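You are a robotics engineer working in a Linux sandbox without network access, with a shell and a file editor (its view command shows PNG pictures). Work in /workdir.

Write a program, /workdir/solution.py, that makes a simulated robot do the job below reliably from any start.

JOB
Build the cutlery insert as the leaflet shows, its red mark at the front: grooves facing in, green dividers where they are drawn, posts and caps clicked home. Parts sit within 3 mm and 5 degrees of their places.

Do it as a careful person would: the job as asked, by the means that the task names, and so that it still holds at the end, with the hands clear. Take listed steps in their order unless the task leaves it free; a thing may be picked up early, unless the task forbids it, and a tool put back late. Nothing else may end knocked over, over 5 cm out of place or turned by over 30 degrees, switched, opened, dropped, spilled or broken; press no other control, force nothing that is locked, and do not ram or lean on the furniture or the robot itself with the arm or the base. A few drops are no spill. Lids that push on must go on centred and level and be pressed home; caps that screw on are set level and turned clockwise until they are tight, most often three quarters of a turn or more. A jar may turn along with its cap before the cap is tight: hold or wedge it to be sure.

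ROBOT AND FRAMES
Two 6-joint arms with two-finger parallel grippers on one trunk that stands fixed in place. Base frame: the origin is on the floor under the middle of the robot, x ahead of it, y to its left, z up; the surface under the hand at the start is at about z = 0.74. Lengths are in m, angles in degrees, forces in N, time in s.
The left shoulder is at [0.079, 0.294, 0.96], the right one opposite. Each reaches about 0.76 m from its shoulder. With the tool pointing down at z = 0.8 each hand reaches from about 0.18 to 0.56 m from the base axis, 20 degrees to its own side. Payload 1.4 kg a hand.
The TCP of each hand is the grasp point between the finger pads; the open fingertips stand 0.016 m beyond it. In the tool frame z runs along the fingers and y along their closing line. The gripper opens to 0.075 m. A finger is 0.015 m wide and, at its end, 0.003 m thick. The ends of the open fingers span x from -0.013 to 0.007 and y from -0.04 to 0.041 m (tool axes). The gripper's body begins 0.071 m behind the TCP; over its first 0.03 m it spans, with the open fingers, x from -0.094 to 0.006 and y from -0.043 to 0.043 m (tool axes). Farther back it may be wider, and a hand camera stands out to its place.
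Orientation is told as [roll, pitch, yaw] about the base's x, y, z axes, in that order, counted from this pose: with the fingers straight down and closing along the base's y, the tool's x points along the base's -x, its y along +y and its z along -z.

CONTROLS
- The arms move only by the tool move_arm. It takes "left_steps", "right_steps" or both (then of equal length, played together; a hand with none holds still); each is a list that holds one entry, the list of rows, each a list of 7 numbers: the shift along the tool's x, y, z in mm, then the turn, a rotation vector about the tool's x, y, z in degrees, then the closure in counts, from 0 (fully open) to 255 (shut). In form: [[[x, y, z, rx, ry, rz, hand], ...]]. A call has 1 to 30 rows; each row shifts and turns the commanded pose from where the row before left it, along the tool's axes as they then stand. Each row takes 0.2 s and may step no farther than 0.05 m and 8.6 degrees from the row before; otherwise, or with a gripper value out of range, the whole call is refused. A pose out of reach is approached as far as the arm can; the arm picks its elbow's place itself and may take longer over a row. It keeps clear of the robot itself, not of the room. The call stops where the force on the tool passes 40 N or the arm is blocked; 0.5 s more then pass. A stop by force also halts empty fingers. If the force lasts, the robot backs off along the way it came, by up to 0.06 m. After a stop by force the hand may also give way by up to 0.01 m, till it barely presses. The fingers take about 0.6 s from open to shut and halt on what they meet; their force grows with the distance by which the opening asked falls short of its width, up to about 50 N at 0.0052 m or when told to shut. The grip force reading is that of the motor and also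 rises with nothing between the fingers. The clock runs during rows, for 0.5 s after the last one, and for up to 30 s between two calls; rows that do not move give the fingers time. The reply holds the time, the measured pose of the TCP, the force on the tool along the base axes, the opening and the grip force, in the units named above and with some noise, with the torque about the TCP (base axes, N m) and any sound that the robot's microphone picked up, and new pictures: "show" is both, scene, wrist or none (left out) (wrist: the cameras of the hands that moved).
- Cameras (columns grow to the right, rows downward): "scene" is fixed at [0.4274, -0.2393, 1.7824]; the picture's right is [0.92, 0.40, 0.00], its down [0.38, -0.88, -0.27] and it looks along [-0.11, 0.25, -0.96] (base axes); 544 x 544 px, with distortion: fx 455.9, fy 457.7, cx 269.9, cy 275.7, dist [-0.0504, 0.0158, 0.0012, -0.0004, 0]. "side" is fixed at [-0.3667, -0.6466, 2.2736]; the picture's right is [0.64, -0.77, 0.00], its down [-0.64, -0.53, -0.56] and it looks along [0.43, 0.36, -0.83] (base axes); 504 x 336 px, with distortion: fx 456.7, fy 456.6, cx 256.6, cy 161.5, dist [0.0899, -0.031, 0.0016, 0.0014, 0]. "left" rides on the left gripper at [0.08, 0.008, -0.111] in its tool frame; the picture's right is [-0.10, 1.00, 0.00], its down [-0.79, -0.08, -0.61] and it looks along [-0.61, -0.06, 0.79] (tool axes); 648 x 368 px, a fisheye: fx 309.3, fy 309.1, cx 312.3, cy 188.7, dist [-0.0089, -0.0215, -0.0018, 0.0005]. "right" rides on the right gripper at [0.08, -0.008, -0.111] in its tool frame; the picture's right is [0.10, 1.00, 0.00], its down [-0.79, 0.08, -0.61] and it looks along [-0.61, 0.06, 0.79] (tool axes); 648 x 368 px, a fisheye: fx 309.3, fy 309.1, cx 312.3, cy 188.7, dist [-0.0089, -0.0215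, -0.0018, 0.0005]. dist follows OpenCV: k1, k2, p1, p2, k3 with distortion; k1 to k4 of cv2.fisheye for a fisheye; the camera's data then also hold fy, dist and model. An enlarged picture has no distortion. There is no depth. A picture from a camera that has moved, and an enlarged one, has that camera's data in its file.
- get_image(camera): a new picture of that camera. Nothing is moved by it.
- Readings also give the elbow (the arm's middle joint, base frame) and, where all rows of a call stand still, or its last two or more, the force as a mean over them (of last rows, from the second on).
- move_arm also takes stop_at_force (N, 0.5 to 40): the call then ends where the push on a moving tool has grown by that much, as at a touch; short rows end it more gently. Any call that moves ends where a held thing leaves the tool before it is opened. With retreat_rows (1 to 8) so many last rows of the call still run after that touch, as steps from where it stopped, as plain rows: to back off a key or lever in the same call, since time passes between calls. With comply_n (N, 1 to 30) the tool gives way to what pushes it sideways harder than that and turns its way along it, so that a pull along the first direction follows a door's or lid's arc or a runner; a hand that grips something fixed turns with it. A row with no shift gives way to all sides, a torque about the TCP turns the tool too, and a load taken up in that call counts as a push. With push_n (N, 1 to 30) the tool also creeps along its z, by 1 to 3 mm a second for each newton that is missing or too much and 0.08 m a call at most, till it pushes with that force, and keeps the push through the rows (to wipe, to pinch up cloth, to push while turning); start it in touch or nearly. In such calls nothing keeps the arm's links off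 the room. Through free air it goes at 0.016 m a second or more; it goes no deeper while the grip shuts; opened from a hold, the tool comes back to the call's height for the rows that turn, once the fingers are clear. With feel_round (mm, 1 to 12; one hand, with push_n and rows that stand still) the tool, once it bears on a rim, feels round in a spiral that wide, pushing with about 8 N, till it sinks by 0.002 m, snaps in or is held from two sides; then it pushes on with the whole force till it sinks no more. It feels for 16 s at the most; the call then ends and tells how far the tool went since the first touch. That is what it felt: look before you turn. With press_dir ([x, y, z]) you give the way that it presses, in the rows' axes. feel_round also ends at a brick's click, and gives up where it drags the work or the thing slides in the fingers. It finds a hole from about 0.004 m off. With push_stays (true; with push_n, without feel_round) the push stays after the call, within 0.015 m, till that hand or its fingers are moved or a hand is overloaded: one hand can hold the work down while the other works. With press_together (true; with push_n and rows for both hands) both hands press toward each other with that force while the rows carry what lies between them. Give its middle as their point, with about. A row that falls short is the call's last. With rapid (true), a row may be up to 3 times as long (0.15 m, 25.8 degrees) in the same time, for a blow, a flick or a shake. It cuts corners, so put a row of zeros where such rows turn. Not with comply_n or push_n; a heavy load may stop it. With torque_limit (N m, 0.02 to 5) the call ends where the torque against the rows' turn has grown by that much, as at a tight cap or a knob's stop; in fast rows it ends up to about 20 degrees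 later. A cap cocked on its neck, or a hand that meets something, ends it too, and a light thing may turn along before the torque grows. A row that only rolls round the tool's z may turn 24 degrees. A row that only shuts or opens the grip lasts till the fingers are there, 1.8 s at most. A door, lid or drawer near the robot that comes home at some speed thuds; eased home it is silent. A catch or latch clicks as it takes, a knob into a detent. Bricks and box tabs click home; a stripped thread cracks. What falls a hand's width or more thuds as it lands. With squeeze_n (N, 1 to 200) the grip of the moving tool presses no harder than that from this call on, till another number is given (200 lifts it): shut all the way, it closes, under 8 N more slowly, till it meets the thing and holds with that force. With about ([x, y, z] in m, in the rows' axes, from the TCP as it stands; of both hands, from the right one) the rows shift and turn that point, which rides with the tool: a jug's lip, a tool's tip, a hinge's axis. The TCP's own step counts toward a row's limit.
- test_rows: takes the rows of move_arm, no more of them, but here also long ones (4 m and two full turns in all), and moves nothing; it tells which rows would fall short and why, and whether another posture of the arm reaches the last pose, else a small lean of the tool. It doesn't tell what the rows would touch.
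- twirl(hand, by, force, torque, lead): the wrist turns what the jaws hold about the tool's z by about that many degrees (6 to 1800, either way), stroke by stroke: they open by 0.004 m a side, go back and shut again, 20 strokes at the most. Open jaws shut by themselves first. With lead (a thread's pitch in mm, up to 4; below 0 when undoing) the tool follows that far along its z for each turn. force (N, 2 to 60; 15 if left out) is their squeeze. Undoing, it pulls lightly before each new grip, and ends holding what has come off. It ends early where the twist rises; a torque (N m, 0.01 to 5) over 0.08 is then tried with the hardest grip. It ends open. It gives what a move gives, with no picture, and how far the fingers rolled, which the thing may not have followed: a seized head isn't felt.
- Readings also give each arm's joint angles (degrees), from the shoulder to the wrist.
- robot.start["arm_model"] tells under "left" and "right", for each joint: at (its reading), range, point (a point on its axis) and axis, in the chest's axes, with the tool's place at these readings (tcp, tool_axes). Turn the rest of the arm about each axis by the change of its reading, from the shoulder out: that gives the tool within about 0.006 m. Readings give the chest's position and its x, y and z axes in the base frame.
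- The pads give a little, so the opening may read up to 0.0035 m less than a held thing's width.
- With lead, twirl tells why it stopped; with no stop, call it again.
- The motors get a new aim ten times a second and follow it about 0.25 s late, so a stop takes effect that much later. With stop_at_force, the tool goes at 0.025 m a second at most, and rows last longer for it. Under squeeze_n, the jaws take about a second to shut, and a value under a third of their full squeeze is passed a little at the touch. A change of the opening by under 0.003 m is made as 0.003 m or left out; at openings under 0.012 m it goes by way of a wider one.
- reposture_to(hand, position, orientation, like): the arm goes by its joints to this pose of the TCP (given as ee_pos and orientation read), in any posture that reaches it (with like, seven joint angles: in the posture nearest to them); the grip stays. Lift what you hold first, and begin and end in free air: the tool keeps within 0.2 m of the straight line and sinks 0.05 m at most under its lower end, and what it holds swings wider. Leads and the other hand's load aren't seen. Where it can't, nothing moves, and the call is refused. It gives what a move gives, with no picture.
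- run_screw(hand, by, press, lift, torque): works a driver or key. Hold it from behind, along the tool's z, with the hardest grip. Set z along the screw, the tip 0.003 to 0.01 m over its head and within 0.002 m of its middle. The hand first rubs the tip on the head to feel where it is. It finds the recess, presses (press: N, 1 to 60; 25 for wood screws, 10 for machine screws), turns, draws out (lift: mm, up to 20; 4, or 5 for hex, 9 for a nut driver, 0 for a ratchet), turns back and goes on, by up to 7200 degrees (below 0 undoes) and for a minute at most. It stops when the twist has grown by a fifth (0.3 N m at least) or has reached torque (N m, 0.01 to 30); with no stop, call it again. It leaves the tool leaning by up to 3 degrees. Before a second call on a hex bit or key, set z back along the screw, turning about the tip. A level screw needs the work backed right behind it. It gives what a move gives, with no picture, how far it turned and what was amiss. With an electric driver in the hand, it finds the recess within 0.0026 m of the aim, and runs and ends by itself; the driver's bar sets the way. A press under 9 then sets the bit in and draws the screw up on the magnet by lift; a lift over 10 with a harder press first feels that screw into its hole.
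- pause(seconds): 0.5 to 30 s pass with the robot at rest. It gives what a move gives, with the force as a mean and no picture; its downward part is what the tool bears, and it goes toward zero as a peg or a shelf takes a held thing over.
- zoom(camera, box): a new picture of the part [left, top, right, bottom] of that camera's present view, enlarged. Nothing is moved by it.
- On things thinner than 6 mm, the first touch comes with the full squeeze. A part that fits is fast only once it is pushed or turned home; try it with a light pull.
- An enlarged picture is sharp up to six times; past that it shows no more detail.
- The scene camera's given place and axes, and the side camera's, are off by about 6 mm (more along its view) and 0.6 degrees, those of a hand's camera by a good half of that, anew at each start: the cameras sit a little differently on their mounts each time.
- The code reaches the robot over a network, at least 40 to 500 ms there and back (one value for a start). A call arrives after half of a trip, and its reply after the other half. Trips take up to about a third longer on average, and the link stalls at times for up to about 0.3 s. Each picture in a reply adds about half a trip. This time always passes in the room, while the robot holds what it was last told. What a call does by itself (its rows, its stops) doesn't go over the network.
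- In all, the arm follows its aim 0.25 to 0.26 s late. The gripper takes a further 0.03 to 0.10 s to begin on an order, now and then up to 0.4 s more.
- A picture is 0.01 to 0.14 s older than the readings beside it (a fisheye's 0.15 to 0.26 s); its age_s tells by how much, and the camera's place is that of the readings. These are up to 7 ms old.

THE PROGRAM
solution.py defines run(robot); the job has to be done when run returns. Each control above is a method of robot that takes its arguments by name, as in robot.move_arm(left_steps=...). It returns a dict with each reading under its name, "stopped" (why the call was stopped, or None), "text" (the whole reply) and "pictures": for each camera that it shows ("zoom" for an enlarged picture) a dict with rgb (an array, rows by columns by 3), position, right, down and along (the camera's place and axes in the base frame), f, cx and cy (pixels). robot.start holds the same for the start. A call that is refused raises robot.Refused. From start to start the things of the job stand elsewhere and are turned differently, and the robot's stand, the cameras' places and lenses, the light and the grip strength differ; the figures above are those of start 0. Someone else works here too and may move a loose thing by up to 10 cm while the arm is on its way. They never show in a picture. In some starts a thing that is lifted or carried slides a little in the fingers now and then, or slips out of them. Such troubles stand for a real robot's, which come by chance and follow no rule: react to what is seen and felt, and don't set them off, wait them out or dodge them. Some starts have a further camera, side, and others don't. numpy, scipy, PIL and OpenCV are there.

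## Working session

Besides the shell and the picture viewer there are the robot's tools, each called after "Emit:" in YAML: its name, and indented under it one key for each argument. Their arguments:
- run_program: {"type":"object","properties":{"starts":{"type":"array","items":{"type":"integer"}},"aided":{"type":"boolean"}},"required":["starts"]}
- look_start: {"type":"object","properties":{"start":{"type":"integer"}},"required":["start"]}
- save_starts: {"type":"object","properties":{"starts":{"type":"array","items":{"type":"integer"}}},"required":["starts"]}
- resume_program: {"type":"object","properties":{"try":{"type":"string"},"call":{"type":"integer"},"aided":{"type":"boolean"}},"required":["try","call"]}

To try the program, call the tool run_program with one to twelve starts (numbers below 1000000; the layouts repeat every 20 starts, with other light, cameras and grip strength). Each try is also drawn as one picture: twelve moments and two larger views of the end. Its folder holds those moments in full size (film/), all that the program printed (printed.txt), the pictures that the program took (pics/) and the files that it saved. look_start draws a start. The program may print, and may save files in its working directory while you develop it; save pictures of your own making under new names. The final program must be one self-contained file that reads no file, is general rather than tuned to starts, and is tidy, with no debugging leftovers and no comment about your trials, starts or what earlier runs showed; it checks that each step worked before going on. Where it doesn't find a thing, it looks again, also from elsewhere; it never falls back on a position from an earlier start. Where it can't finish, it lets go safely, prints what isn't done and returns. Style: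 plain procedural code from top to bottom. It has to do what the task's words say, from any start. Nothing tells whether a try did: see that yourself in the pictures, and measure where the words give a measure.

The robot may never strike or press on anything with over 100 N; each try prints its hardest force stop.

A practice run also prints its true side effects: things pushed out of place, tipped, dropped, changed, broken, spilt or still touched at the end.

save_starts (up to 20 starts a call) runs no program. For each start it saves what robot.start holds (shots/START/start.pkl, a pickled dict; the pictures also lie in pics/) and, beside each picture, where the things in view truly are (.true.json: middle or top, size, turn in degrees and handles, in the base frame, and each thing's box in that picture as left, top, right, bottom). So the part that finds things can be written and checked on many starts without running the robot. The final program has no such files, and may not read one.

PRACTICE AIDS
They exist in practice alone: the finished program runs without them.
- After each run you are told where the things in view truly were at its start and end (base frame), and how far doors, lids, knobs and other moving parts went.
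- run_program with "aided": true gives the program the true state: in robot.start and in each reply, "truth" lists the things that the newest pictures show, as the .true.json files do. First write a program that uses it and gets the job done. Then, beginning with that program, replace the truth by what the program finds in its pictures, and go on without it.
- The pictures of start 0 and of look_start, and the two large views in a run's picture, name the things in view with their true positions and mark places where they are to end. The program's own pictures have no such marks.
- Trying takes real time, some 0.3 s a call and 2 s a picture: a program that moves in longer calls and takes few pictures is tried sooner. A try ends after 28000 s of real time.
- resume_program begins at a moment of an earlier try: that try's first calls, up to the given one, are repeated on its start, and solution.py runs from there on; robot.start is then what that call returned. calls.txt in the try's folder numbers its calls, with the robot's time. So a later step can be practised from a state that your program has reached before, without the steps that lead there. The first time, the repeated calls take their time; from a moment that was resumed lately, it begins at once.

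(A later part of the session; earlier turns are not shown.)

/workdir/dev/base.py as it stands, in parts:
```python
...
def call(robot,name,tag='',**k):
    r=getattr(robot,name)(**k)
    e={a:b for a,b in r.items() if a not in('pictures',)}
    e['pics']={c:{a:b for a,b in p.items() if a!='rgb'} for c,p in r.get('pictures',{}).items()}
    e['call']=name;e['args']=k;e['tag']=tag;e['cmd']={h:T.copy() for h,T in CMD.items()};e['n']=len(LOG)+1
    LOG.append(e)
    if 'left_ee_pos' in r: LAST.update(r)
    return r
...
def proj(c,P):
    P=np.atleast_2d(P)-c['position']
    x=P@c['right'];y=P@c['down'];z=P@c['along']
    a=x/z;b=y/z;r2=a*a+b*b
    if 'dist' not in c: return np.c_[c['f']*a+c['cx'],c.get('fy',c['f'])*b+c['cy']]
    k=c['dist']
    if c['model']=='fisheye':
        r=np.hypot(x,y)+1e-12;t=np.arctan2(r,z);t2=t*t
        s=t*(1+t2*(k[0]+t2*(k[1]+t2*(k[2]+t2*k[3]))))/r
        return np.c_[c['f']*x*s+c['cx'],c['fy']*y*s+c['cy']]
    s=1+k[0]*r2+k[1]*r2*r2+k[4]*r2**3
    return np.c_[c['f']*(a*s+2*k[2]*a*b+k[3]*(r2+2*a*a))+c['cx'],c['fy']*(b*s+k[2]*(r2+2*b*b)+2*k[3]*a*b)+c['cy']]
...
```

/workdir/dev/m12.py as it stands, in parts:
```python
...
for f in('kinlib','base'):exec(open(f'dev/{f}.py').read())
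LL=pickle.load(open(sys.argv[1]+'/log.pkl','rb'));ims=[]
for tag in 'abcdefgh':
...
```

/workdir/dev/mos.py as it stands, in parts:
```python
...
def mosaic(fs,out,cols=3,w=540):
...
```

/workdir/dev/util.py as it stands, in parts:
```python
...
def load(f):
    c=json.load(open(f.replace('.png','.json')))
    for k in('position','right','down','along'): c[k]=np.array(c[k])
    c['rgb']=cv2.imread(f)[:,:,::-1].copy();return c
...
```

```bash
mkdir -p /workdir/src && cd /workdir && cat > src/10_frames.py <<'E'
"""Builds the cutlery insert.

Everything is reckoned in the kit's frame: its origin lies under the middle of the base plate, on the
board, with x away from the red mark and z up. Lengths are in metres, joint angles in degrees.
"""
from itertools import product
from types import SimpleNamespace

import cv2
import numpy as np
from numpy.linalg import inv, norm
from scipy.spatial.transform import Rotation

MM = 0.001
DEG = np.pi / 180
world = SimpleNamespace()


class Trouble(Exception):
    """A step that could not be done."""


# ---------------------------------------------------------------- frames

def turn(axis, degrees):
    """Rotation matrices about the x, y or z axis."""
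    return Rotation.from_rotvec(np.multiply.outer(degrees, np.eye(3)['xyz'.index(axis)]) * DEG).as_matrix()


def pose(position=(0, 0, 0), rotation=np.eye(3)):
    position, rotation = np.asarray(position, float), np.asarray(rotation)
    frame = np.zeros(np.broadcast_shapes(position.shape[:-1], rotation.shape[:-2]) + (4, 4))
    frame[..., :3, :3], frame[..., :3, 3], frame[..., 3, 3] = rotation, position, 1
    return frame


def twist(six):
    return pose(six[..., :3], Rotation.from_rotvec(six[..., 3:]).as_matrix())


def untwist(frame):
    return np.r_[frame[:3, 3], Rotation.from_matrix(frame[:3, :3]).as_rotvec()]


def offset(goal, now):
    """Shift and turn from one frame to another, along the kit's axes."""
    return np.r_[goal[:3, 3] - now[:3, 3], Rotation.from_matrix(goal[:3, :3] @ now[:3, :3].T).as_rotvec()]


def apply(frame, points):
    return np.asarray(points) @ frame[:3, :3].T + frame[:3, 3]


def raised(frame, height):
    return pose((0, 0, height)) @ frame


def spread(x, y, z, roll, pitch, yaw):
    """Six sizes given in millimetres and degrees."""
    return np.array([x * MM, y * MM, z * MM, roll * DEG, pitch * DEG, yaw * DEG])


E
cat > src/20_shapes.py <<'E'
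# ---------------------------------------------------------------- shapes (drawn in millimetres)

def rectangle(x0, x1, y0, y1):
    (x0, x1), (y0, y1) = sorted((x0, x1)), sorted((y0, y1))
    return np.array([[x0, y0], [x1, y0], [x1, y1], [x0, y1]], float)


def square(half):
    return rectangle(-half, half, -half, half)


def circle(radius):
    angles = np.arange(20) * np.pi / 10
    return radius * 1.008 * np.c_[np.cos(angles), np.sin(angles)]


def level(outline, z):
    return np.c_[outline, np.full(len(outline), z)] * MM


def rim(outline, z):
    """The edges round an outline at one height."""
    return np.stack([level(outline, z), np.roll(level(outline, z), -1, 0)], 1)


def uprights(outline, z0, z1):
    return np.stack([level(outline, z0), level(outline, z1)], 1)


def solid(outline, z0, z1, upper=None):
    """The six outward planes of a block between two rectangles."""
    low, high = level(outline, z0), level(outline if upper is None else upper, z1)
    sides = np.cross(np.roll(low, -1, 0) - low, high - low)
    normals = np.r_[sides / norm(sides, axis=1, keepdims=True), [[0, 0, -1], [0, 0, 1]]]
    return np.c_[normals, -(normals * np.r_[low, low[:1], high[:1]]).sum(1)]


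def dots(edges, spacing):
    """Points along edges."""
    return np.concatenate([np.linspace(a, b, int(norm(b - a) / spacing) + 2) for a, b in edges])


def shape(edges, solids, outline, z0, z1):
    """What is seen of a part (edges), what it hides (solids) and the room that it takes (hull, dots)."""
    frame = np.concatenate([rim(outline, z0), rim(outline, z1), uprights(outline, z0, z1)])
    return SimpleNamespace(edges=np.concatenate(edges), solids=np.array(solids), hull=solid(outline, z0, z1),
                           dots=dots(frame, 10 * MM), half=outline.max(0) * MM, top=z1 * MM)


def slab(length, thickness, bevel, grooves=(), groove_width=0, groove_depth=0, faces=()):
    """A wall or divider, 50 high, that runs along x; its origin is the middle of its lower edge."""
    def outline(inset):
        x, y, gap = length / 2 - inset, thickness / 2 - inset, groove_width / 2 + inset
        floor = thickness / 2 - groove_depth
        points = []
        for s in (-1, 1):
            points.append([s * x, s * y])
            for at in sorted(grooves if s in faces else (), reverse=s > 0):
                points += [[at + s * gap, s * y], [at + s * gap, s * floor],
                           [at - s * gap, s * floor], [at - s * gap, s * y]]
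            points.append([-s * x, s * y])
        return np.array(points)

    x, y = length / 2, thickness / 2
    cuts = [-x] + [at + s * groove_width / 2 for at in grooves for s in (-1, 1)] + [x]
    solids = [solid(rectangle(-x, x, -y + groove_depth * (-1 in faces), y - groove_depth * (1 in faces)), 0, 47.8)]
    for a, b in zip(cuts[::2], cuts[1::2]):
        solids += [solid(rectangle(a, b, -y, y), 0, 47.8),
                   solid(rectangle(a + bevel, b - bevel, bevel - y, y - bevel), 0, 50)]
    edges = [rim(outline(bevel), 50), rim(outline(0), 47.8), uprights(outline(0), 0, 47.8), rim(outline(0), 0)]
    return shape(edges, solids, rectangle(-x, x, -y, y), 0, 50)


def post():
    """A corner post; its origin is the middle of the shoulder above its peg."""
    edges = [rim(square(7.2), 50), rim(square(5), -10), uprights(square(5), -10, 0)]
    solids = [solid(square(7.2), 0, 50), solid(square(3.2), 50, 56), solid(square(5), -10, 0)]
    for sx, sy in product((-1, 1), repeat=2):
        column = rectangle(5.3 * sx, 13 * sx, 5.3 * sy, 13 * sy)
        tip = rectangle(6.25 * sx, 12.05 * sx, 6.25 * sy, 12.05 * sy)
        edges += [rim(tip, 50), rim(column, 47.8), uprights(column, 0, 47.8), rim(column, 0)]
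        solids += [solid(column, 0, 47.8), solid(tip, 0, 50)]
    return shape(edges, solids, square(13), -10, 56)


def cap():
    solids = [solid(rectangle(-x, x, -y, y), 0, 12) for x, y in ((13.5, 3.6), (12.1, 7), (9.9, 9.9), (7, 12.1), (3.6, 13.5))]
    return shape([rim(circle(14), 0), rim(circle(14), 12)], solids, square(14), 0, 12)


def plate():
    outline = rectangle(-122, 122, -152, 152)
    holes = [rim(square(5.3) + (108 * sx, 138 * sy), 10) for sx, sy in product((-1, 1), repeat=2)]
    return shape([rim(outline, 10)] + holes, [solid(outline, 0, 10)], outline, 0, 10)


def finger(side, opening):
    """Cross-sections of a finger in the tool's frame, from its root to its tip."""
    inner = side * opening / 2
    return [(rectangle(x, 7, inner, inner + side * thickness), z)
            for x, thickness, z in ((-98, 32, -70), (-98, 30, -56), (-57, 24, -42), (-29, 10, -10), (-9, 3, 16))]


def hand_blocks(opening):
    """The fingers, the gripper's body, the wrist and the camera, each as two cross-sections."""
    blocks = [pair for side in (-1, 1) for pair in zip(finger(side, opening), finger(side, opening)[1:])]
    for outline, z0, z1 in ((rectangle(-96, 8, -44, 44), -101, -70), (rectangle(-80, -8, -36, 36), -200, -101),
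                            (rectangle(-10, 80, -14, 14), -132, -112), (rectangle(72, 104, -24, 24), -138, -106)):
        blocks.append(((outline, z0), (outline, z1)))
    return blocks


SHAPES = {
    'plate': plate(),
    'post': post(),
    'cap': cap(),
    'long wall': slab(261, 10, 0.95, (-69, 0, 69), 10.6, 4, (1,)),
    'short wall': slab(201, 10, 0.95, (-52, 0, 52), 6.6, 3, (1,)),
    'pale divider': slab(213, 10, 0.95, (-52, 0, 52), 6.6, 3, (-1, 1)),
    'green divider': slab(64, 6, 0.6),
}
LINK_SOLIDS = {1: solid(rectangle(-45, 45, -55, 55), -45, 310), 2: solid(rectangle(-45, 290, -50, 50), -45, 105),
               3: solid(rectangle(-50, 50, -50, 50), -110, 45)}


def spot(x, y, z=0, yaw=0):
    return pose(np.array([x, y, z]) * MM, turn('z', yaw))


RACKS = {
    'post': [spot(-105 + 62 * i, 192, 11) for i in range(4)],
    'long wall': [spot(30, 321), spot(30, 362)],
    'short wall': [spot(0, 239), spot(0, 280)],
    'pale divider': [spot(0, y) for y in (-280, -321, -362)],
    'green divider': [spot(-110 + 45 * i, -212, 0, 90) for i in range(5)],
}


def new_part(kind, place):
    return SimpleNamespace(kind=kind, shape=SHAPES[kind], pose=place, done=False)


E
cat > src/30_arm.py <<'E'
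# ---------------------------------------------------------------- the arms' geometry

SIDE = {'left': 1, 'right': -1}
DOWN = np.diag([-1., 1, -1])
UPPER_ARM, FOREARM, WRIST, TOOL = 0.264, (0.245, 0.06), 0.074, (0.044, 0, 0.1663)
LIMITS = np.array([[-148, -88, 2, -88, 2, -118], [173, 118, 175, 88, 178, 118]])
STIFFNESS = np.array([80, 80, 80, 10, 10, 10]) * DEG
FRICTION = np.array([0.25, 0.95, 0.6, 0.55, 0.55, 0.5])
SCATTER = spread(0.5, 0.5, 0.5, 0.12, 0.12, 0.12)


def links(hand, q):
    """The frames of the six links and of the tool, in the robot's frame."""
    s = SIDE[hand]
    frame, frames = np.eye(4), []
    for shift, axis, angle in (((0.06, 0.3 * s, 0.96), 'z', -s * q[0]), ((0.02, 0, 0), 'y', q[1]),
                               ((0, 0, UPPER_ARM), 'y', q[2] - 90), ((FOREARM[0], 0, FOREARM[1]), 'y', q[3] - 90),
                               ((0, 0, -WRIST), 'x', s * (q[4] - 90)), ((0, 0, 0), 'z', s * q[5])):
        frame = frame @ pose(shift, turn(axis, angle))
        frames.append(frame)
    return np.array(frames + [frame @ pose(DOWN @ TOOL, DOWN)])


def jacobian(hand, frames, point):
    """Shift and turn of a point of the tool for a degree of each joint."""
    s = SIDE[hand]
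    axes = frames[range(6), :3, [2, 1, 1, 1, 0, 2]] * np.array([-s, 1, 1, 1, s, s])[:, None]
    return np.c_[np.cross(axes, point - frames[:6, :3, 3]), axes].T * DEG


def solve_joints(hand, tools):
    """Joint angles for tool frames in the robot's frame; the elbow is straight where they are out of reach."""
    s = SIDE[hand]
    x, y, z = np.moveaxis(tools[..., :3, :3], -1, 0)
    wrist = tools[..., :3, 3] - tools[..., :3, :3] @ TOOL - (0.06, 0.3 * s, 0.96)
    heading = np.arctan2(wrist[..., 1], wrist[..., 0])
    ahead = np.stack([np.cos(heading), np.sin(heading), 0 * heading], -1)
    lean = np.arctan2((z * ahead).sum(-1), -z[..., 2])
    q5 = 90 + s * np.arcsin(np.clip(np.cross(ahead, z)[..., 2], -1, 1)) / DEG
    axis5 = ahead * np.cos(lean)[..., None] + np.multiply.outer(np.sin(lean), (0, 0, 1))
    q6 = s * np.arctan2(-(y * axis5).sum(-1), -(x * axis5).sum(-1)) / DEG
    out = (wrist * ahead).sum(-1) - 0.02 - WRIST * np.sin(lean)
    up = wrist[..., 2] + WRIST * np.cos(lean)
    a, b = UPPER_ARM, norm(FOREARM)
    bend = np.arccos(np.clip((out ** 2 + up ** 2 - a * a - b * b) / (2 * a * b), -1, 1))
    q2 = (np.arctan2(out, up) - np.arctan2(b * np.sin(bend), a + b * np.cos(bend))) / DEG
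    q3 = (bend + np.arctan2(FOREARM[1], FOREARM[0])) / DEG
    return np.stack([-s * heading / DEG, q2, q3, 180 - lean / DEG - q2 - q3, q5, q6], -1)


def joint_room(q):
    """Degrees left to the nearest joint limit or to a nearly straight elbow."""
    return np.minimum(np.minimum(q - LIMITS[0], LIMITS[1] - q).min(-1), q[..., 2] - 28)


def read_tool(reply, hand):
    rotation = Rotation.from_euler('xyz', reply[hand + '_orientation'], degrees=True).as_matrix()
    return pose(reply[hand + '_ee_pos'], rotation @ DOWN)


def read_joints(reply, hand):
    """The rounded joint readings, made finer with those of the tool and the elbow."""
    q = np.delete(reply[hand + '_joint angles'], 2).astype(float)
    frames = links(hand, q)
    weight = 1 / spread(0.1, 0.1, 0.1, 0.045, 0.045, 0.045)
    slopes = np.r_[jacobian(hand, frames, frames[6, :3, 3]) * weight[:, None],
                   jacobian(hand, frames, frames[2, :3, 3])[:3] * [1, 1, 0, 0, 0, 0] / (0.2 * MM), np.eye(6) / 0.035]
    misses = np.r_[offset(read_tool(reply, hand), frames[6]) * weight,
                   (reply[hand + '_elbow'] - frames[2, :3, 3]) / (0.2 * MM), np.zeros(6)]
    return q + np.linalg.lstsq(slopes, misses, rcond=None)[0]


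# ---------------------------------------------------------------- where a hand truly is
# A Kalman filter learns each arm's errors from its camera's views of the kit.

BASE, ZEROS, SAG, PLAY, MOUNT, LOCAL = slice(0, 6), slice(6, 12), slice(12, 18), slice(18, 24), slice(24, 30), slice(30, 36)
LOCAL_SPREAD = spread(0.7, 0.7, 0.7, 0.15, 0.15, 0.15)
ERROR_SPREAD = np.r_[spread(12, 12, 8, 0.4, 0.4, 1), [1.5, 1.5, 1.5, 2, 2, 2], [0, 0.15, 0.15, 0.7, 1.5, 0],
                     [0.06, 0, 0, 0.15, 0.15, 0.15], spread(0.7, 0.7, 0.7, 0.4, 0.4, 0.4), LOCAL_SPREAD]
FIRST_PLAY = 0.12


def new_arm(hand, start):
    tool = read_tool(start, hand)
    errors = np.zeros(36)
    errors[PLAY][0] = FIRST_PLAY
    return SimpleNamespace(hand=hand, q=read_joints(start, hand), aim=tool, slack=np.zeros(6),
                           lead=np.array([-FRICTION, FRICTION]), closure=0, opening=start[hand + '_grip_width'],
                           mount=inv(tool) @ camera_frame(start['pictures'][hand]), errors=errors,
                           doubt=np.diag(ERROR_SPREAD ** 2), part=None, held=None, held_doubt=None)


def weight_torques(hand, q):
    """Rough torques of the arm's own weight on its joints."""
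    frames = links(hand, q)
    at = frames[:, :3, 3]
    masses = ((1.2, 2, (at[1] + at[2]) / 2), (1.0, 3, (at[2] + at[3]) / 2), (0.45, 4, at[4]),
              (0.9, 6, apply(frames[6], (-0.044, 0, -0.11))))
    return sum(-9.81 * mass * jacobian(hand, frames, point)[2] / DEG * (np.arange(6) < joints)
               for mass, joints, point in masses)


def joint_errors(arm, q, errors, torques):
    resting = np.where(abs(torques) > 0.1, np.sign(torques), arm.slack)
    return errors[ZEROS] + errors[SAG] * torques + errors[PLAY] * resting


def true_tool(arm, q=None, errors=None, torques=None):
    """The tool's frame in the kit's frame."""
    q = arm.q if q is None else q
    errors = arm.errors if errors is None else errors
    torques = weight_torques(arm.hand, q) if torques is None else torques
    tool = links(arm.hand, q + joint_errors(arm, q, errors, torques))[6]
    return twist(errors[BASE]) @ world.base @ tool @ twist(errors[LOCAL])


def true_camera(arm, errors=None, torques=None):
    errors = arm.errors if errors is None else errors
    return true_tool(arm, None, errors, torques) @ twist(errors[MOUNT]) @ arm.mount


def camera_slopes(arm):
    """How the camera's frame depends on each error."""
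    torques = weight_torques(arm.hand, arm.q)
    back = inv(true_camera(arm, None, torques))
    return np.array([untwist(back @ true_camera(arm, arm.errors + step, torques)) for step in np.eye(36) * 1e-5]).T / 1e-5


def learn_camera(arm, seen, doubt):
    """Takes in where the camera was seen to be."""
    before = arm.errors
    for _ in range(2):
        slopes = camera_slopes(arm)
        gain = arm.doubt @ slopes.T @ inv(slopes @ arm.doubt @ slopes.T + doubt)
        arm.errors = before + gain @ (untwist(inv(true_camera(arm)) @ seen) + slopes @ (arm.errors - before))
    arm.doubt = arm.doubt - gain @ slopes @ arm.doubt
    arm.doubt = (arm.doubt + arm.doubt.T) / 2


def joints_for(arm, tools):
    """The joint readings at which the tool is truly at these frames."""
    tools = inv(twist(arm.errors[BASE]) @ world.base) @ tools @ inv(twist(arm.errors[LOCAL]))
    q = solve_joints(arm.hand, tools)
    near = q if q.ndim == 1 else arm.q
    return q - joint_errors(arm, near, arm.errors, weight_torques(arm.hand, near - arm.errors[ZEROS]))


def take_readings(reply):
    world.reply = reply
    for arm in world.arms.values():
        q = read_joints(reply, arm.hand)
        arm.slack = np.clip(arm.slack - (q - arm.q) / FIRST_PLAY * (abs(q - arm.q) > 0.03), -1, 1)
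        kept = np.ones(36)
        kept[LOCAL] = np.exp(-norm(q - arm.q) / 25)
        arm.errors = arm.errors * kept
        arm.doubt = arm.doubt * np.outer(kept, kept) + np.diag((1 - kept ** 2) * ERROR_SPREAD ** 2)
        arm.q, arm.opening = q, reply[arm.hand + '_grip_width']
        if arm.part:
            arm.part.pose = true_tool(arm) @ arm.held


E
cat > src/40_vision.py <<'E'
# ---------------------------------------------------------------- fitting the parts' edges to pictures

def camera_frame(picture):
    return pose(picture['position'], np.c_[picture['right'], picture['down'], picture['along']])


def to_pixels(picture, points):
    """Where points of the camera's frame appear."""
    flat = points[..., :2] / np.maximum(points[..., 2:], 0.01)
    if picture.get('model') == 'fisheye':
        size = norm(flat, axis=-1, keepdims=True) + 1e-9
        flat = flat * np.arctan(size) / size
    return flat * picture['f'] + (picture['cx'], picture['cy'])


def enlarge(camera, frame, points, least=60):
    """A new, enlarged picture of the part of a camera's view that holds these points."""
    whole = world.robot.start['pictures'][camera]
    size = np.array(whole['rgb'].shape[1::-1])
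    pixels = np.clip(to_pixels(whole, apply(inv(frame), points)), 0, size)
    half = np.maximum(np.ptp(pixels, axis=0) / 2 + 4, least / 2)
    middle = np.clip((pixels.min(0) + pixels.max(0)) / 2, np.minimum(half, size / 2), np.maximum(size - half, size / 2))
    box = np.r_[np.maximum(middle - half, 0), np.minimum(middle + half, size)]
    picture = world.robot.zoom(camera=camera, box=[int(v) for v in box])['pictures']['zoom']
    light = np.log(picture['rgb'].astype(np.float32) + 14)
    red, green, blue = np.moveaxis(light, 2, 0)
    tone = np.dstack([light.mean(2), 1.2 * (red - blue), 1.5 * (green - (red + blue) / 2)])
    return SimpleNamespace(picture=picture, frame=frame, tone=cv2.GaussianBlur(tone, (0, 0), 0.7), maps={},
                           size=np.array(tone.shape[1::-1]), robot=robot_solids())


def robot_solids():
    solids = []
    for arm in world.arms.values():
        tool = true_tool(arm)
        frames = tool @ inv(links(arm.hand, arm.q)[6]) @ links(arm.hand, arm.q)
        solids += [planes @ inv(frames[link]) for link, planes in LINK_SOLIDS.items()]
        for (low, z0), (high, z1) in hand_blocks(arm.opening / MM + 2):
            solids.append((solid(low, z0, z1, high) - (0, 0, 0, 1.4 * MM)) @ inv(tool))
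    return np.array(solids)


def hidden(eye, points, solids):
    """Which points a solid hides from the eye."""
    result = np.zeros(len(points), bool)
    for planes in solids:
        start = planes[:, :3] @ eye + planes[:, 3] + 0.4 * MM
        end = planes[:, :3] @ points.T + planes[:, 3:] + 0.4 * MM
        some = np.flatnonzero((end[start > 0] < 0).all(0) & ~result)
        start, end = start[:, None], end[:, some]
        crossing = start / np.where(start == end, 1e-9, start - end)
        result[some] = np.where(start > 0, crossing, 0).max(0) < np.where(end > 0, crossing, 1).min(0)
    return result


def visible_edges(view, parts, shift):
    """Short pieces of the parts' edges that the view should show once the kit is shifted like this."""
    to_camera = inv(view.frame) @ shift
    edges = np.concatenate([apply(part.pose, part.shape.edges) for part in parts])
    depth = np.maximum(apply(to_camera, edges)[..., 2].mean(1), 0.06)
    counts = np.clip(np.round(norm(edges[:, 1] - edges[:, 0], axis=1) * view.picture['f'] / depth / 14), 1, 60).astype(int)
    owner = np.repeat(np.arange(len(edges)), counts)
    rank = np.arange(len(owner)) - np.repeat(np.cumsum(counts) - counts, counts)
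    share = np.c_[rank + 0.1, rank + 0.9] / counts[owner, None]
    pieces = edges[owner, :1] + share[..., None] * (edges[owner, 1:] - edges[owner, :1])
    seen = apply(to_camera, pieces)
    pixels = to_pixels(view.picture, seen)
    pieces = pieces[(seen[..., 2] > 0.03).all(1) & ((pixels > 4) & (pixels < view.size - 5)).all((1, 2))
                    & (norm(pixels[:, 1] - pixels[:, 0], axis=1) > 2.5)]
    solids = np.concatenate([part.shape.solids @ inv(part.pose) for part in world.parts] + [view.robot])
    return pieces[~hidden(inv(to_camera)[:3, 3], pieces.reshape(-1, 3), solids).reshape(-1, 2).any(1)]


def edge_geometry(view, pieces, pivot):
    """The pieces' ends and normals in the picture, and how a twist about the pivot moves them across."""
    seen = apply(inv(view.frame), pieces)
    ends = to_pixels(view.picture, seen)
    along = ends[:, 1] - ends[:, 0]
    normals = along[:, ::-1] * (1, -1) / norm(along, axis=1, keepdims=True)
    middle, pivot = seen.mean(1), inv(view.frame) @ pivot
    slope = np.c_[normals, -(normals * middle[:, :2]).sum(1) / middle[:, 2]] * view.picture['f'] / middle[:, 2:]
    return ends, normals, np.c_[slope @ pivot[:3, :3], np.cross(middle - pivot[:3, 3], slope) @ pivot[:3, :3]]


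def edge_nearness(view, blur):
    """For twelve directions, how near each pixel is to an edge of that direction."""
    if not view.maps:
        tone = cv2.GaussianBlur(view.tone, (0, 0), 0.8)
        gx, gy = cv2.Sobel(tone, cv2.CV_32F, 1, 0) / 4, cv2.Sobel(tone, cv2.CV_32F, 0, 1) / 4
        xx, yy, xy = (gx * gx).sum(2), (gy * gy).sum(2), (gx * gy).sum(2)
        angle, size = np.arctan2(2 * xy, xx - yy) / 2, np.sqrt(xx + yy) * 1000
        found = cv2.Canny((size * np.cos(angle)).astype(np.int16), (size * np.sin(angle)).astype(np.int16),
                          35, 70, L2gradient=True) > 0
        view.maps[0] = np.array([cv2.distanceTransform(
            (~found | (abs(np.sin(angle - way * np.pi / 12)) > 0.27)).astype(np.uint8), cv2.DIST_L2, 3) for way in range(12)])
    if blur not in view.maps:
        near = np.array([m - 0.7 * cv2.blur(m, (61, 61)) for m in np.exp(-0.5 * (view.maps[0] / blur) ** 2)])
        near[:, [0, -1]] = near[:, :, [0, -1]] = 0
        view.maps[blur] = near
    return view.maps[blur]


def search(views, parts, pivot, doubt, count=2000):
    """Coarse-to-fine search for the twist about the pivot that puts the parts on the views' edges."""
    random = np.random.default_rng(0)
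    samples, slopes = [], []
    for view in views:
        pieces = random.permutation(visible_edges(view, parts, np.eye(4)))[:300 // len(views)]
        _, normals, slope = edge_geometry(view, pieces, pivot)
        ways = np.round(np.arctan2(normals[:, 1], normals[:, 0]) / np.pi * 12).astype(np.int32) % 12
        samples.append((view, apply(inv(pivot), pieces.mean(1)).T.astype(np.float32), ways))
        slopes.append(slope)
    slopes = np.concatenate(slopes)
    if len(slopes) < 12:
        return np.zeros(6), 0
    stiffness, prior = slopes.T @ slopes / len(slopes), inv(doubt)

    def score(twists, blur):
        total = 0
        for view, points, ways in samples:
            frames = (inv(view.frame) @ pivot @ twist(twists)).astype(np.float32)
            seen = frames[:, :3, :3] @ points + frames[:, :3, 3:]
            scale = view.picture['f'] / np.maximum(seen[:, 2], 0.01)
            columns = np.clip(seen[:, 0] * scale + (view.picture['cx'] + 0.5), 0, view.size[0] - 1).astype(np.int32)
            rows = np.clip(seen[:, 1] * scale + (view.picture['cy'] + 0.5), 0, view.size[1] - 1).astype(np.int32)
            total = total + edge_nearness(view, blur)[ways, rows, columns].sum(1)
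        return total / len(slopes) - 0.002 * (twists @ prior * twists).sum(1)

    twists = random.multivariate_normal(np.zeros(6), doubt * 1.5, count * 3)
    twists[0] = 0
    reach = np.sqrt(np.trace(stiffness @ doubt))
    for blur in [b for b in (20, 12, 8, 8, 5, 5, 3, 3, 2, 2) if b <= max(reach / 1.5, 3)]:
        twists = twists[np.argsort(-score(twists, blur))[:600]]
        best = []
        while len(twists) and len(best) < 20:
            best.append(twists[0])
            apart = twists - twists[0]
            twists = twists[(apart @ stiffness * apart).sum(1) > (blur / 2) ** 2]
        steps = random.multivariate_normal(np.zeros(6), inv(stiffness * 7.4 / blur ** 2 + prior * 3), (count // len(best), len(best)))
        twists = np.r_[best, (steps + best).reshape(-1, 6)]
    scores = score(twists, 2)
    return twists[scores.argmax()], scores.max()


def edge_peaks(view, ends, normals, reach):
    """Offsets and strengths of the edges that the picture shows across each piece."""
    steps = np.arange(-reach - 1, reach + 1.01, 0.5)
    grid = (ends[:, None, :1] + np.linspace(0, 1, 7)[:, None, None] * (ends[:, None, 1:] - ends[:, None, :1])
            + steps[:, None] * normals[:, None, None]).reshape(len(ends), -1, 2).astype(np.float32)
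    tones = cv2.remap(view.tone, grid[..., 0], grid[..., 1], cv2.INTER_LINEAR, borderMode=cv2.BORDER_REPLICATE)
    tones = tones.reshape(len(ends), 7, -1, 3).mean(1)
    change = norm(tones[:, 4:] - tones[:, :-4], axis=2)
    a, b, c = change[:, :-2], change[:, 1:-1], change[:, 2:]
    peak = (b > a) & (b >= c) & (b > 0.025)
    return peak * (steps[3:-3] + 0.25 * (a - c) / np.minimum(a - 2 * b + c, -1e-9)), peak * b / (b + 0.08)


def align(views, parts, pivot, doubt):
    """Fits the parts, as one body, to the views. Gives the shift that they need, its doubt and a score."""
    six, score = search(views, parts, pivot, doubt)
    prior = stiffness = inv(doubt)
    pieces = [visible_edges(view, parts, pivot @ twist(six) @ inv(pivot)) for view in views]
    for width in (2.5, 1.5, 1.0, 0.7) if score else ():
        shift = pivot @ twist(six) @ inv(pivot)
        found = []
        for view, some in zip(views, pieces):
            if len(some):
                ends, normals, slopes = edge_geometry(view, apply(shift, some), pivot)
                found.append((slopes, *edge_peaks(view, ends, normals, np.ceil(3 * width) + 1)))
        if not found:
            return np.eye(4), doubt, 0
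        slopes, offsets, strengths = (np.concatenate(column) for column in zip(*found))
        step = np.zeros(6)
        for _ in range(8):
            weights = strengths * np.exp(-0.5 * ((offsets - (slopes @ step)[:, None]) / width) ** 2)
            weights /= weights.sum(1, keepdims=True) + 0.15
            stiffness = (slopes.T * weights.sum(1)) @ slopes / EDGE_NOISE ** 2 + prior
            step = np.linalg.solve(stiffness, slopes.T @ (weights * offsets).sum(1) / EDGE_NOISE ** 2 - prior @ six)
        six = untwist(twist(step) @ twist(six))
    return pivot @ twist(six) @ inv(pivot), inv(stiffness), score


EDGE_NOISE = 1.5


E
cat > dev/debug.py <<'E'
# ---- development only
import pickle, time
np.set_printoptions(precision=2, suppress=True, linewidth=170)
LOG = []
class Spy:
    def __init__(self, robot):
        self.r = robot; self.start = robot.start; self.Refused = robot.Refused; self.n = 0; self.z = 0
    def __getattr__(self, name):
        def f(**k):
            r = getattr(self.r, name)(**k); self.n += 1
            if name == 'zoom': self.z += 1; r['pictures']['zoom']['n'] = self.n
            else:
                LOG.append(dict(k='call', n=self.n, name=name, args={a: b for a, b in k.items() if not a.endswith('steps')}, text=r['text'], stopped=r['stopped'], truth=r.get('truth')))
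            return r
        return f
def note(*a):
    LOG.append(dict(k='note', n=world.robot.n, text=' '.join(str(x) for x in a)))
def keep(k, **e): LOG.append(dict(k=k, n=world.robot.n, **e))
def mmdeg(six): return np.r_[six[:3] / MM, six[3:] / DEG]
_align = align
def align(views, parts, pivot, doubt):
    t = time.process_time(); shift, cov, score = _align(views, parts, pivot, doubt)
    keep('fit', what=parts[0].kind if len(parts) == 1 else 'kit', score=score, six=mmdeg(untwist(inv(pivot) @ shift @ pivot)), sd=mmdeg(np.sqrt(np.diag(cov))), prior=mmdeg(np.sqrt(np.diag(doubt))), t=time.process_time() - t,
         views=[(v.picture.get('n'), to_pixels(v.picture, apply(inv(v.frame) @ shift, visible_edges(v, parts, shift))).astype(np.float16), v.frame) for v in views], pose=shift @ parts[0].pose)
    return shift, cov, score
def dump():
    pickle.dump(LOG, open('log.pkl', 'wb'))
def kit_truth(robot):
    t = [t for t in robot.start['truth'] if t['name'] == 'pale long divider']; g = [t for t in robot.start['truth'] if t['name'] == 'green cross divider']
    return np.array([t[0]['centre'][0], g[0]['centre'][1] + .212, .752])
E
cat > dev/show.py <<'E'
"""python3 dev/show.py RUN [from [to]] [-k kinds] : print the log;  python3 dev/show.py RUN -p i j k .. : overlays of log entries (fit) ; -z n.. raw zooms"""
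import sys,pickle,glob,cv2,numpy as np;sys.path.insert(0,'dev')
from mos import mosaic
np.set_printoptions(precision=2,suppress=True,linewidth=190)
d=glob.glob('runs/'+sys.argv[1]+'*')[0];L=pickle.load(open(d+'/log.pkl','rb'));a=sys.argv[2:]
def pic(n): return cv2.imread(f'{d}/pics/{n:03d}_zoom.png')
def bright(im): return (255*(im/255.)**.7).astype(np.uint8)
def label(im,t): cv2.putText(im,t,(4,22),0,im.shape[1]/1100+.2,(0,255,255),2);return im
if a[:1]==['-p'] or a[:1]==['-z']:
    ims=[];o=[x for x in a[1:] if x[0]=='w'];W=int(o[0][1:]) if o else 600
    for i in [int(x) for x in a[1:] if x[0]!='w']:
        if a[0]=='-z': ims.append(label(bright(pic(i)),str(i)));continue
        e=L[i]
        for n,u,_ in e['views']:
            im=bright(cv2.resize(pic(n),None,fx=2,fy=2,interpolation=cv2.INTER_CUBIC))
            for p,q in (u.astype(float)+.5)*2-.5: cv2.line(im,tuple(int(v*16) for v in p*.75+q*.25),tuple(int(v*16) for v in p*.25+q*.75),(0,0,255),1 if W>800 else 2,cv2.LINE_AA,4)
            ims.append(label(im,f"{i} n{n} {e['what']} {e['score']:.2f}"))
    mosaic(ims,'v/a.png',min(len(ims),1800//W),W)
else:
    kinds=a[a.index('-k')+1].split(',') if '-k' in a else('note','fit','call');r=[int(x) for x in a if x.isdigit()]+[None,None]
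    for i,e in enumerate(L):
        if e['k'] not in kinds or e['n']<(r[0] or 0) or e['n']>(r[1] or 1e9): continue
        if e['k']=='note': print('n%d'%e['n'],e['text'])
        elif e['k']=='fit': print('n%d'%e['n'],f"[{i}] {e['what']} {e['score']:.2f}",e['six'],'sd',e['sd'],[len(v[1]) for v in e['views']])
        elif e['k']=='call':
            x=[l for l in e['text'].split('\n') if not l.startswith(('left_','right_','time','chest','left joints','right joints'))]
            if x or e['stopped']: print('n%d'%e['n'],e['name'],e['stopped'],x)
        else: print('n%d'%e['n'],{k:v for k,v in e.items() if k not in 'kn'})
E
cat dev/mos.py; ls runs/005_start1/pics | head -12; head -12 runs/005_start1/calls.txt
```

```text
import cv2,sys,numpy as np
def mosaic(fs,out,cols=3,w=540):
    ims=[]
    for f in fs:
        im=cv2.imread(f) if isinstance(f,str) else f
        im=cv2.resize(im,(w,int(round(im.shape[0]*w/im.shape[1]))),interpolation=cv2.INTER_AREA if im.shape[1]>w else cv2.INTER_CUBIC)
        if isinstance(f,str): cv2.putText(im,f.replace('runs/','').replace('pics/','').replace('.png',''),(3,14),0,.45,(0,0,255),1)
        ims.append(im)
    h=max(i.shape[0] for i in ims)
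    ims=[np.pad(i,((0,h-i.shape[0]),(0,0),(0,0))) for i in ims]
    while len(ims)%cols: ims.append(np.zeros_like(ims[0]))
    cv2.imwrite(out,np.vstack([np.hstack(ims[i:i+cols]) for i in range(0,len(ims),cols)]))
if __name__=='__main__': mosaic(sys.argv[4:],sys.argv[1],int(sys.argv[2]),int(sys.argv[3]))
000_left.json
000_left.png
000_right.json
000_right.png
000_scene.json
000_scene.png
000_side.json
000_side.png
004_zoom.json
004_zoom.png
006_zoom.json
006_zoom.png
1 3.1 s move_arm
2 6.7 s move_arm
3 7.0 s zoom
4 10.8 s move_arm
5 11.1 s zoom
6 14.7 s move_arm
7 15.0 s zoom
8 18.6 s move_arm
9 18.9 s zoom
10 21.2 s move_arm
11 21.5 s zoom
12 25.5 s move_arm
```

```bash
cd /workdir && sed -i "s/r\['pictures'\]\['zoom'\]\['n'\] = self.n/r['pictures']['zoom']['n'] = self.z/" dev/debug.py && python3 - <<'E'
import re
s=open('/workdir/dev/show.py').read()
s=s.replace("def pic(n): return cv2.imread(f'{d}/pics/{n:03d}_zoom.png')","Z=sorted(glob.glob(d+'/pics/*zoom.png'),key=lambda f:int(f.split('/')[-1].split('_')[0]))\ndef pic(n): return cv2.imread(Z[n-1])")
s=s.replace("[len(v[1]) for v in e['views']])","[(v[0],len(v[1])) for v in e['views']])")
open('/workdir/dev/show.py','w').write(s)
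E
cat > src/50_motion.py <<'E'
# ---------------------------------------------------------------- moving

def other(arm):
    return world.arms['left' if arm.hand == 'right' else 'right']


def send(arm, aims, rest=0, **options):
    """Commands the arm through these joint angles, then lets it rest for some rows."""
    rows = []
    for q in aims:
        goal = links(arm.hand, np.clip(q, LIMITS[0] + (1, 1, 19, 1, 1, 1), LIMITS[1] - 1))[6]
        step = untwist(inv(arm.aim) @ goal)
        for left in range(int(max(norm(step[:3]) / 0.045, norm(step[3:]) / (8 * DEG))) + 1, 0, -1):
            step = untwist(inv(arm.aim) @ goal) / left
            if norm(step[:3]) < 0.2 * MM:
                step[2] -= 0.4 * MM  # the robot leaves out rows that hardly move
            arm.aim = arm.aim @ twist(step)
            rows.append([*(step[:3] / MM).tolist(), *(step[3:] / DEG).tolist(), arm.closure])
    rows += [[0, 0, 0, 0, 0, 0, arm.closure]] * rest
    for first in range(0, len(rows), 30):
        take_readings(world.robot.move_arm(**{arm.hand + '_steps': [rows[first:first + 30]]}, **options))
        if world.reply['stopped'] or 'out of reach' in world.reply['text']:
            arm.aim = read_tool(world.reply, arm.hand)
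            raise Trouble(f"the {arm.hand} arm was stopped: {world.reply['stopped']}")


def follow(arm, path, free=True):
    """Moves through these joint readings, leading each joint by as much as its friction holds it back."""
    ways, aims, last = np.zeros(6), [], arm.q
    for q in path:
        ways = np.where(abs(q - last) > 0.01, np.sign(q - last), ways)
        aims.append(q + arm.lead.mean(0) + ways * (arm.lead[1] - arm.lead[0]) / 2)
        last = q
    send(arm, aims)
    if free:
        arm.lead += 0.35 * (last - arm.q) * np.array([ways < 0, ways > 0])
        usual = np.array([-FRICTION, FRICTION])
        arm.lead = np.clip(arm.lead, usual - 1.3 * FRICTION, usual + 1.3 * FRICTION)


def glide(arm, goal, stride=0.012, free=True):
    """Moves the tool along a straight line."""
    now = true_tool(arm)
    step = untwist(inv(now) @ goal)
    count = int(max(norm(step[:3]) / stride, norm(step[3:]) / (4 * DEG))) + 1
    follow(arm, [joints_for(arm, now @ twist(step * (i + 1) / count)) for i in range(count)], free)


def nudge(arm, point, error, tolerance, free=True):
    """One small correction, made with those joints that promise the least scatter."""
    frames = links(arm.hand, arm.q)
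    into_kit = true_tool(arm)[:3, :3] @ frames[6, :3, :3].T
    slopes = np.kron(np.eye(2), into_kit) @ jacobian(arm.hand, frames, apply(frames[6], point)) / tolerance[:, None]
    noise = inv(jacobian(arm.hand, frames, frames[6, :3, 3])) * SCATTER
    noise = np.c_[noise, np.diag([0.06, 0.1, 0.1, 0.1, 0.06, 0.06])]
    options = []
    for used in list(product((0, 1), repeat=6))[1:]:
        part = slopes * used
        change = np.linalg.solve(part.T @ part + 0.3 * np.eye(6), part.T @ (error / tolerance))
        options.append((norm(part @ change - error / tolerance) ** 2 + norm(part @ noise) ** 2, change))
    follow(arm, [arm.q + min(options, key=lambda option: option[0])[1]], free)


def steer(arm, goal, held, tolerance, tries=10):
    """Brings a frame that rides on the tool to its goal. Tells whether it is within the tolerance."""
    for attempt in range(tries + 1):
        error = offset(goal, true_tool(arm) @ held)
        keep('steer', e=mmdeg(error), lead=arm.lead[1] - arm.lead[0])
        if (abs(error) < tolerance).all():
            return True
        if attempt < tries:
            nudge(arm, held[:3, 3], error, tolerance)
    return False


def set_fingers(arm, opening):
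    """Opens the fingers to this width, or shuts them with 0."""
    arm.closure = int(np.clip(round(255 * (1 - opening / 0.075)), 0, 255))
    send(arm, [], rest=3)


def hand_dots(opening):
    edges = [edge for (low, z0), (high, z1) in hand_blocks(opening / MM)
             for edge in (*rim(low, z0), *rim(high, z1), *np.stack([level(low, z0), level(high, z1)], 1))]
    return np.unique(dots(edges, 12 * MM).round(4), axis=0)


LEAFLET = pose((0.2, 0, -0.012), turn('y', -50))
SURROUNDINGS = [solid(rectangle(-900, 900, -900, 900), -200, -12), solid(rectangle(-140, 193, -375, 375), -12, 0),
                solid(rectangle(0, 310, -215, 215), -200, 0) @ inv(LEAFLET)]


def clearance(arm, tools, points, leave_out=()):
    """For each tool frame, the least distance from points of the tool to anything else."""
    hulls = [part.shape.hull @ inv(part.pose) for part in world.parts if part is not arm.part and part not in leave_out]
    hulls += SURROUNDINGS + [solid(rectangle(-100, 105, -70, 70), -200, 16) @ inv(true_tool(other(arm)))]
    points = (points @ tools[:, :3, :3].transpose(0, 2, 1) + tools[:, None, :3, 3]).transpose(0, 2, 1)
    return np.min([(planes[:, :3] @ points + planes[:, 3:]).max(1).min(1) for planes in hulls], axis=0)


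def drawn_in(arm, q, height):
    """Joint readings with the tool this much higher, and nearer to the shoulder if the reach needs it."""
    tool = true_tool(arm, q)
    inward = apply(world.base, (0.06, 0.3 * SIDE[arm.hand], 0)) - tool[:3, 3]
    inward = inward * (1, 1, 0) / norm(inward[:2])
    options = joints_for(arm, pose(np.outer(np.r_[0:0.1:0.01, 0:-0.12:-0.01], inward)) @ raised(tool, height))
    return options[np.argmax(joint_room(options) > 2)] if height else q


def joint_path(arm, corners):
    """Rows from corner to corner in joint space, easing in and out."""
    path = []
    for a, b in zip(corners, corners[1:]):
        length = norm(links(arm.hand, a)[6, :3, 3] - links(arm.hand, b)[6, :3, 3])
        count = int(max(length / 0.025, abs(b - a).max() / 4.5) + 1.9)
        path += [a + (b - a) * (1 - np.cos(np.pi * (i + 1) / count)) / 2 for i in range(count) if abs(b - a).max() > 0]
    return path


def travel(arm, goal):
    """Moves through free air to these joint readings, going higher where something is in the way."""
    points = hand_dots(arm.opening)
    if arm.part:
        points = np.r_[points, apply(arm.held, arm.part.shape.dots)]
    wanted = min(0.02, clearance(arm, np.array([true_tool(arm), true_tool(arm, goal)]), points).min() - 0.002)
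    best = (-1, None)
    for rise, fall in sorted(product((0, 0.03, 0.06, 0.1), repeat=2), key=sum):
        path = joint_path(arm, [arm.q, drawn_in(arm, arm.q, rise), drawn_in(arm, goal, fall), goal])
        room = clearance(arm, np.array([true_tool(arm, q) for q in path]), points).min()
        best = max(best, (room, path), key=lambda option: option[0])
        if room >= wanted:
            break
    note('travel', arm.hand, 'room', round(best[0] / MM), 'wanted', round(wanted / MM), rise, fall)
    if best[0] < min(wanted, 0.004):
        raise Trouble(f'the {arm.hand} arm finds no free way')
    follow(arm, best[1])


E
cat > src/60_look.py <<'E'
# ---------------------------------------------------------------- looking

OUT_OF_VIEW = np.array([-60., 0, 95, 70, 90, 0])
GOOD_FIT = 0.25


def box_corners(frame, x, y, z):
    return apply(frame, np.array(list(product(x, y, z))))


def standing_parts():
    return [part for part in world.parts if all(part is not arm.part for arm in world.arms.values())]


def find_kit():
    """Finds the kit in the scene camera's picture; this ties the kit's frame to the robot's."""
    given = camera_frame(world.robot.start['pictures']['scene'])
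    best = (0, None)
    for x, y in product((0.46, 0.36, 0.56), (0, 0.12, -0.12)):
        world.base = inv(pose((x, y, 0.752)))
        view = enlarge('scene', world.base @ given, box_corners(np.eye(4), (-0.24, 0.24), (-0.42, 0.42), (0,)))
        for doubt in (spread(55, 45, 10, 0.4, 0.4, 3), spread(8, 8, 12, 0.5, 0.5, 1)):
            shift, _, score = align([view], world.parts, np.eye(4), np.diag(doubt ** 2))
            view.frame = inv(shift) @ view.frame
        best = max(best, (score, view.frame), key=lambda option: option[0])
        if score > 0.35:
            break
    if best[0] < GOOD_FIT:
        raise Trouble('the kit is not to be seen')
    world.scene = best[1]
    kit, eye = given @ inv(world.scene), given[:3, 3]
    origin = eye + (kit[:3, 3] - eye) * (0.752 - eye[2]) / (kit[2, 3] - eye[2])
    world.base = inv(pose(origin, turn('z', np.arctan2(kit[1, 0], kit[0, 0]) / DEG)))


def look(arm, points=None):
    """A picture from a hand's camera, fitted to the kit; the fit also tells where that hand truly is."""
    for widen in (2, 5):
        frame = true_camera(arm)
        if points is None:
            points = apply(frame, [(-0.6, -0.53, 1), (0.6, 0.17, 1)])
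        view = enlarge(arm.hand, frame, points)
        arm.doubt[LOCAL, LOCAL] += np.diag(spread(0.2, 0.2, 0.2, 0.05, 0.05, 0.05) ** 2)
        slopes = camera_slopes(arm)
        shift, doubt, score = align([view], standing_parts(), frame, slopes @ arm.doubt @ slopes.T * widen)
        if score > GOOD_FIT:
            learn_camera(arm, inv(shift) @ frame, doubt + np.diag(spread(0.05, 0.05, 0.05, 0.015, 0.015, 0.015) ** 2))
            break
    view.frame, view.fitted, view.robot = true_camera(arm), score > GOOD_FIT, robot_solids()
    if arm.part:
        arm.part.pose = true_tool(arm) @ arm.held
    return view


def tool_frame(position, yaw=0, tilt=0):
    """A tool frame with the fingers down, turned about the vertical and tilted about their closing line."""
    return pose(position, turn('z', yaw) @ turn('y', -np.asarray(tilt)) @ DOWN)


def watch_post(arm):
    """Joint readings at which the hand is out of the other's way and its camera sees the plate from the side."""
    s = SIDE[arm.hand]
    x, height, tilt = (v.ravel() for v in np.meshgrid((-0.12, -0.08, -0.04, 0), (0.17, 0.15, 0.13), (35, 30, 40)))
    q = joints_for(arm, tool_frame(np.c_[x, 0 * x + 0.3 * s, height], -s * np.arctan2(0.3, -x) / DEG, tilt))
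    return q[np.argmax(np.minimum(joint_room(q), 5))]


PLATE_ROOM = box_corners(np.eye(4), (-0.14, 0.14), (-0.17, 0.17), (0, 0.11))


def watch(arm):
    if norm(arm.q - watch_post(arm)) > 12:
        travel(arm, watch_post(arm))
    return look(arm, PLATE_ROOM)


def start_up(robot):
    world.robot, world.reply = robot, robot.start
    world.arms = {hand: new_arm(hand, robot.start) for hand in SIDE}
    world.parts = [new_part('plate', np.eye(4))] + [new_part(kind, place) for kind in RACKS for place in RACKS[kind]]
    for arm in world.arms.values():
        follow(arm, joint_path(arm, [arm.q, OUT_OF_VIEW]))
    find_kit()


E
cat > dev/build.sh <<'E'
#!/bin/bash
# build.sh EXPERIMENT : dev build
cd /workdir; cat src/*.py dev/debug.py dev/$1.py > solution.py; python3 -c "import solution" && echo built
E
chmod +x dev/build.sh
cat > dev/x1.py <<'E'
def run(robot):
    try:
        start_up(Spy(robot))
        note('kit err', (inv(world.base)[:3, 3] - kit_truth(robot)) / MM, np.arctan2(world.base[1, 0], world.base[0, 0]) / DEG)
        enlarge('scene', world.scene, box_corners(np.eye(4), (.19, .42), (-.22, .22), (0, .2)))
        keep('scene', frame=world.scene)
        for arm in world.arms.values(): watch(arm); note(arm.q)
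        for arm in world.arms.values():
            s = SIDE[arm.hand]
            travel(arm, joints_for(arm, tool_frame((-.03, .03 * s, .13), -20 * s, 5))); look(arm)
            travel(arm, joints_for(arm, tool_frame((-.04, .02 * s, .06), -20 * s, 5))); look(arm)
            for w in (.075, .03, 0):
                set_fingers(arm, w); note('opening', arm.opening)
                v = enlarge(arm.hand, true_camera(arm), box_corners(true_tool(arm), (-.03, .02), (-.05, .05), (0, .02)))
                keep('tips', z=world.robot.z, opening=arm.opening, mount=arm.mount, pic={k: v for k, v in v.picture.items() if k != 'rgb'}, hand=arm.hand)
            set_fingers(arm, .04)
            for p, yaw, tilt in (((-.108, .138 * s, .055), 0, 10), ((.1, .138 * s, .055), 0, 25), ((0, 0, .1), -90 * s, 0)):
                goal = tool_frame(p, yaw, tilt)
                travel(arm, joints_for(arm, raised(goal, .03))); look(arm); glide(arm, goal); note('q', arm.q)
                for i in range(2):
                    look(arm); steer(arm, goal, pose((0, 0, .04)) * 0 + np.eye(4), spread(.4, .4, 1, .6, .6, .3))
                for i in range(3):
                    glide(arm, raised(goal, -.004 * i - .004)); note('down', mmdeg(offset(raised(goal, -.004 * i - .004), true_tool(arm))))
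                look(arm)
            watch(arm); note(arm.errors[6:24], mmdeg(arm.errors[BASE]))
    finally:
        dump()
E
dev/build.sh x1
```

```text
built
```

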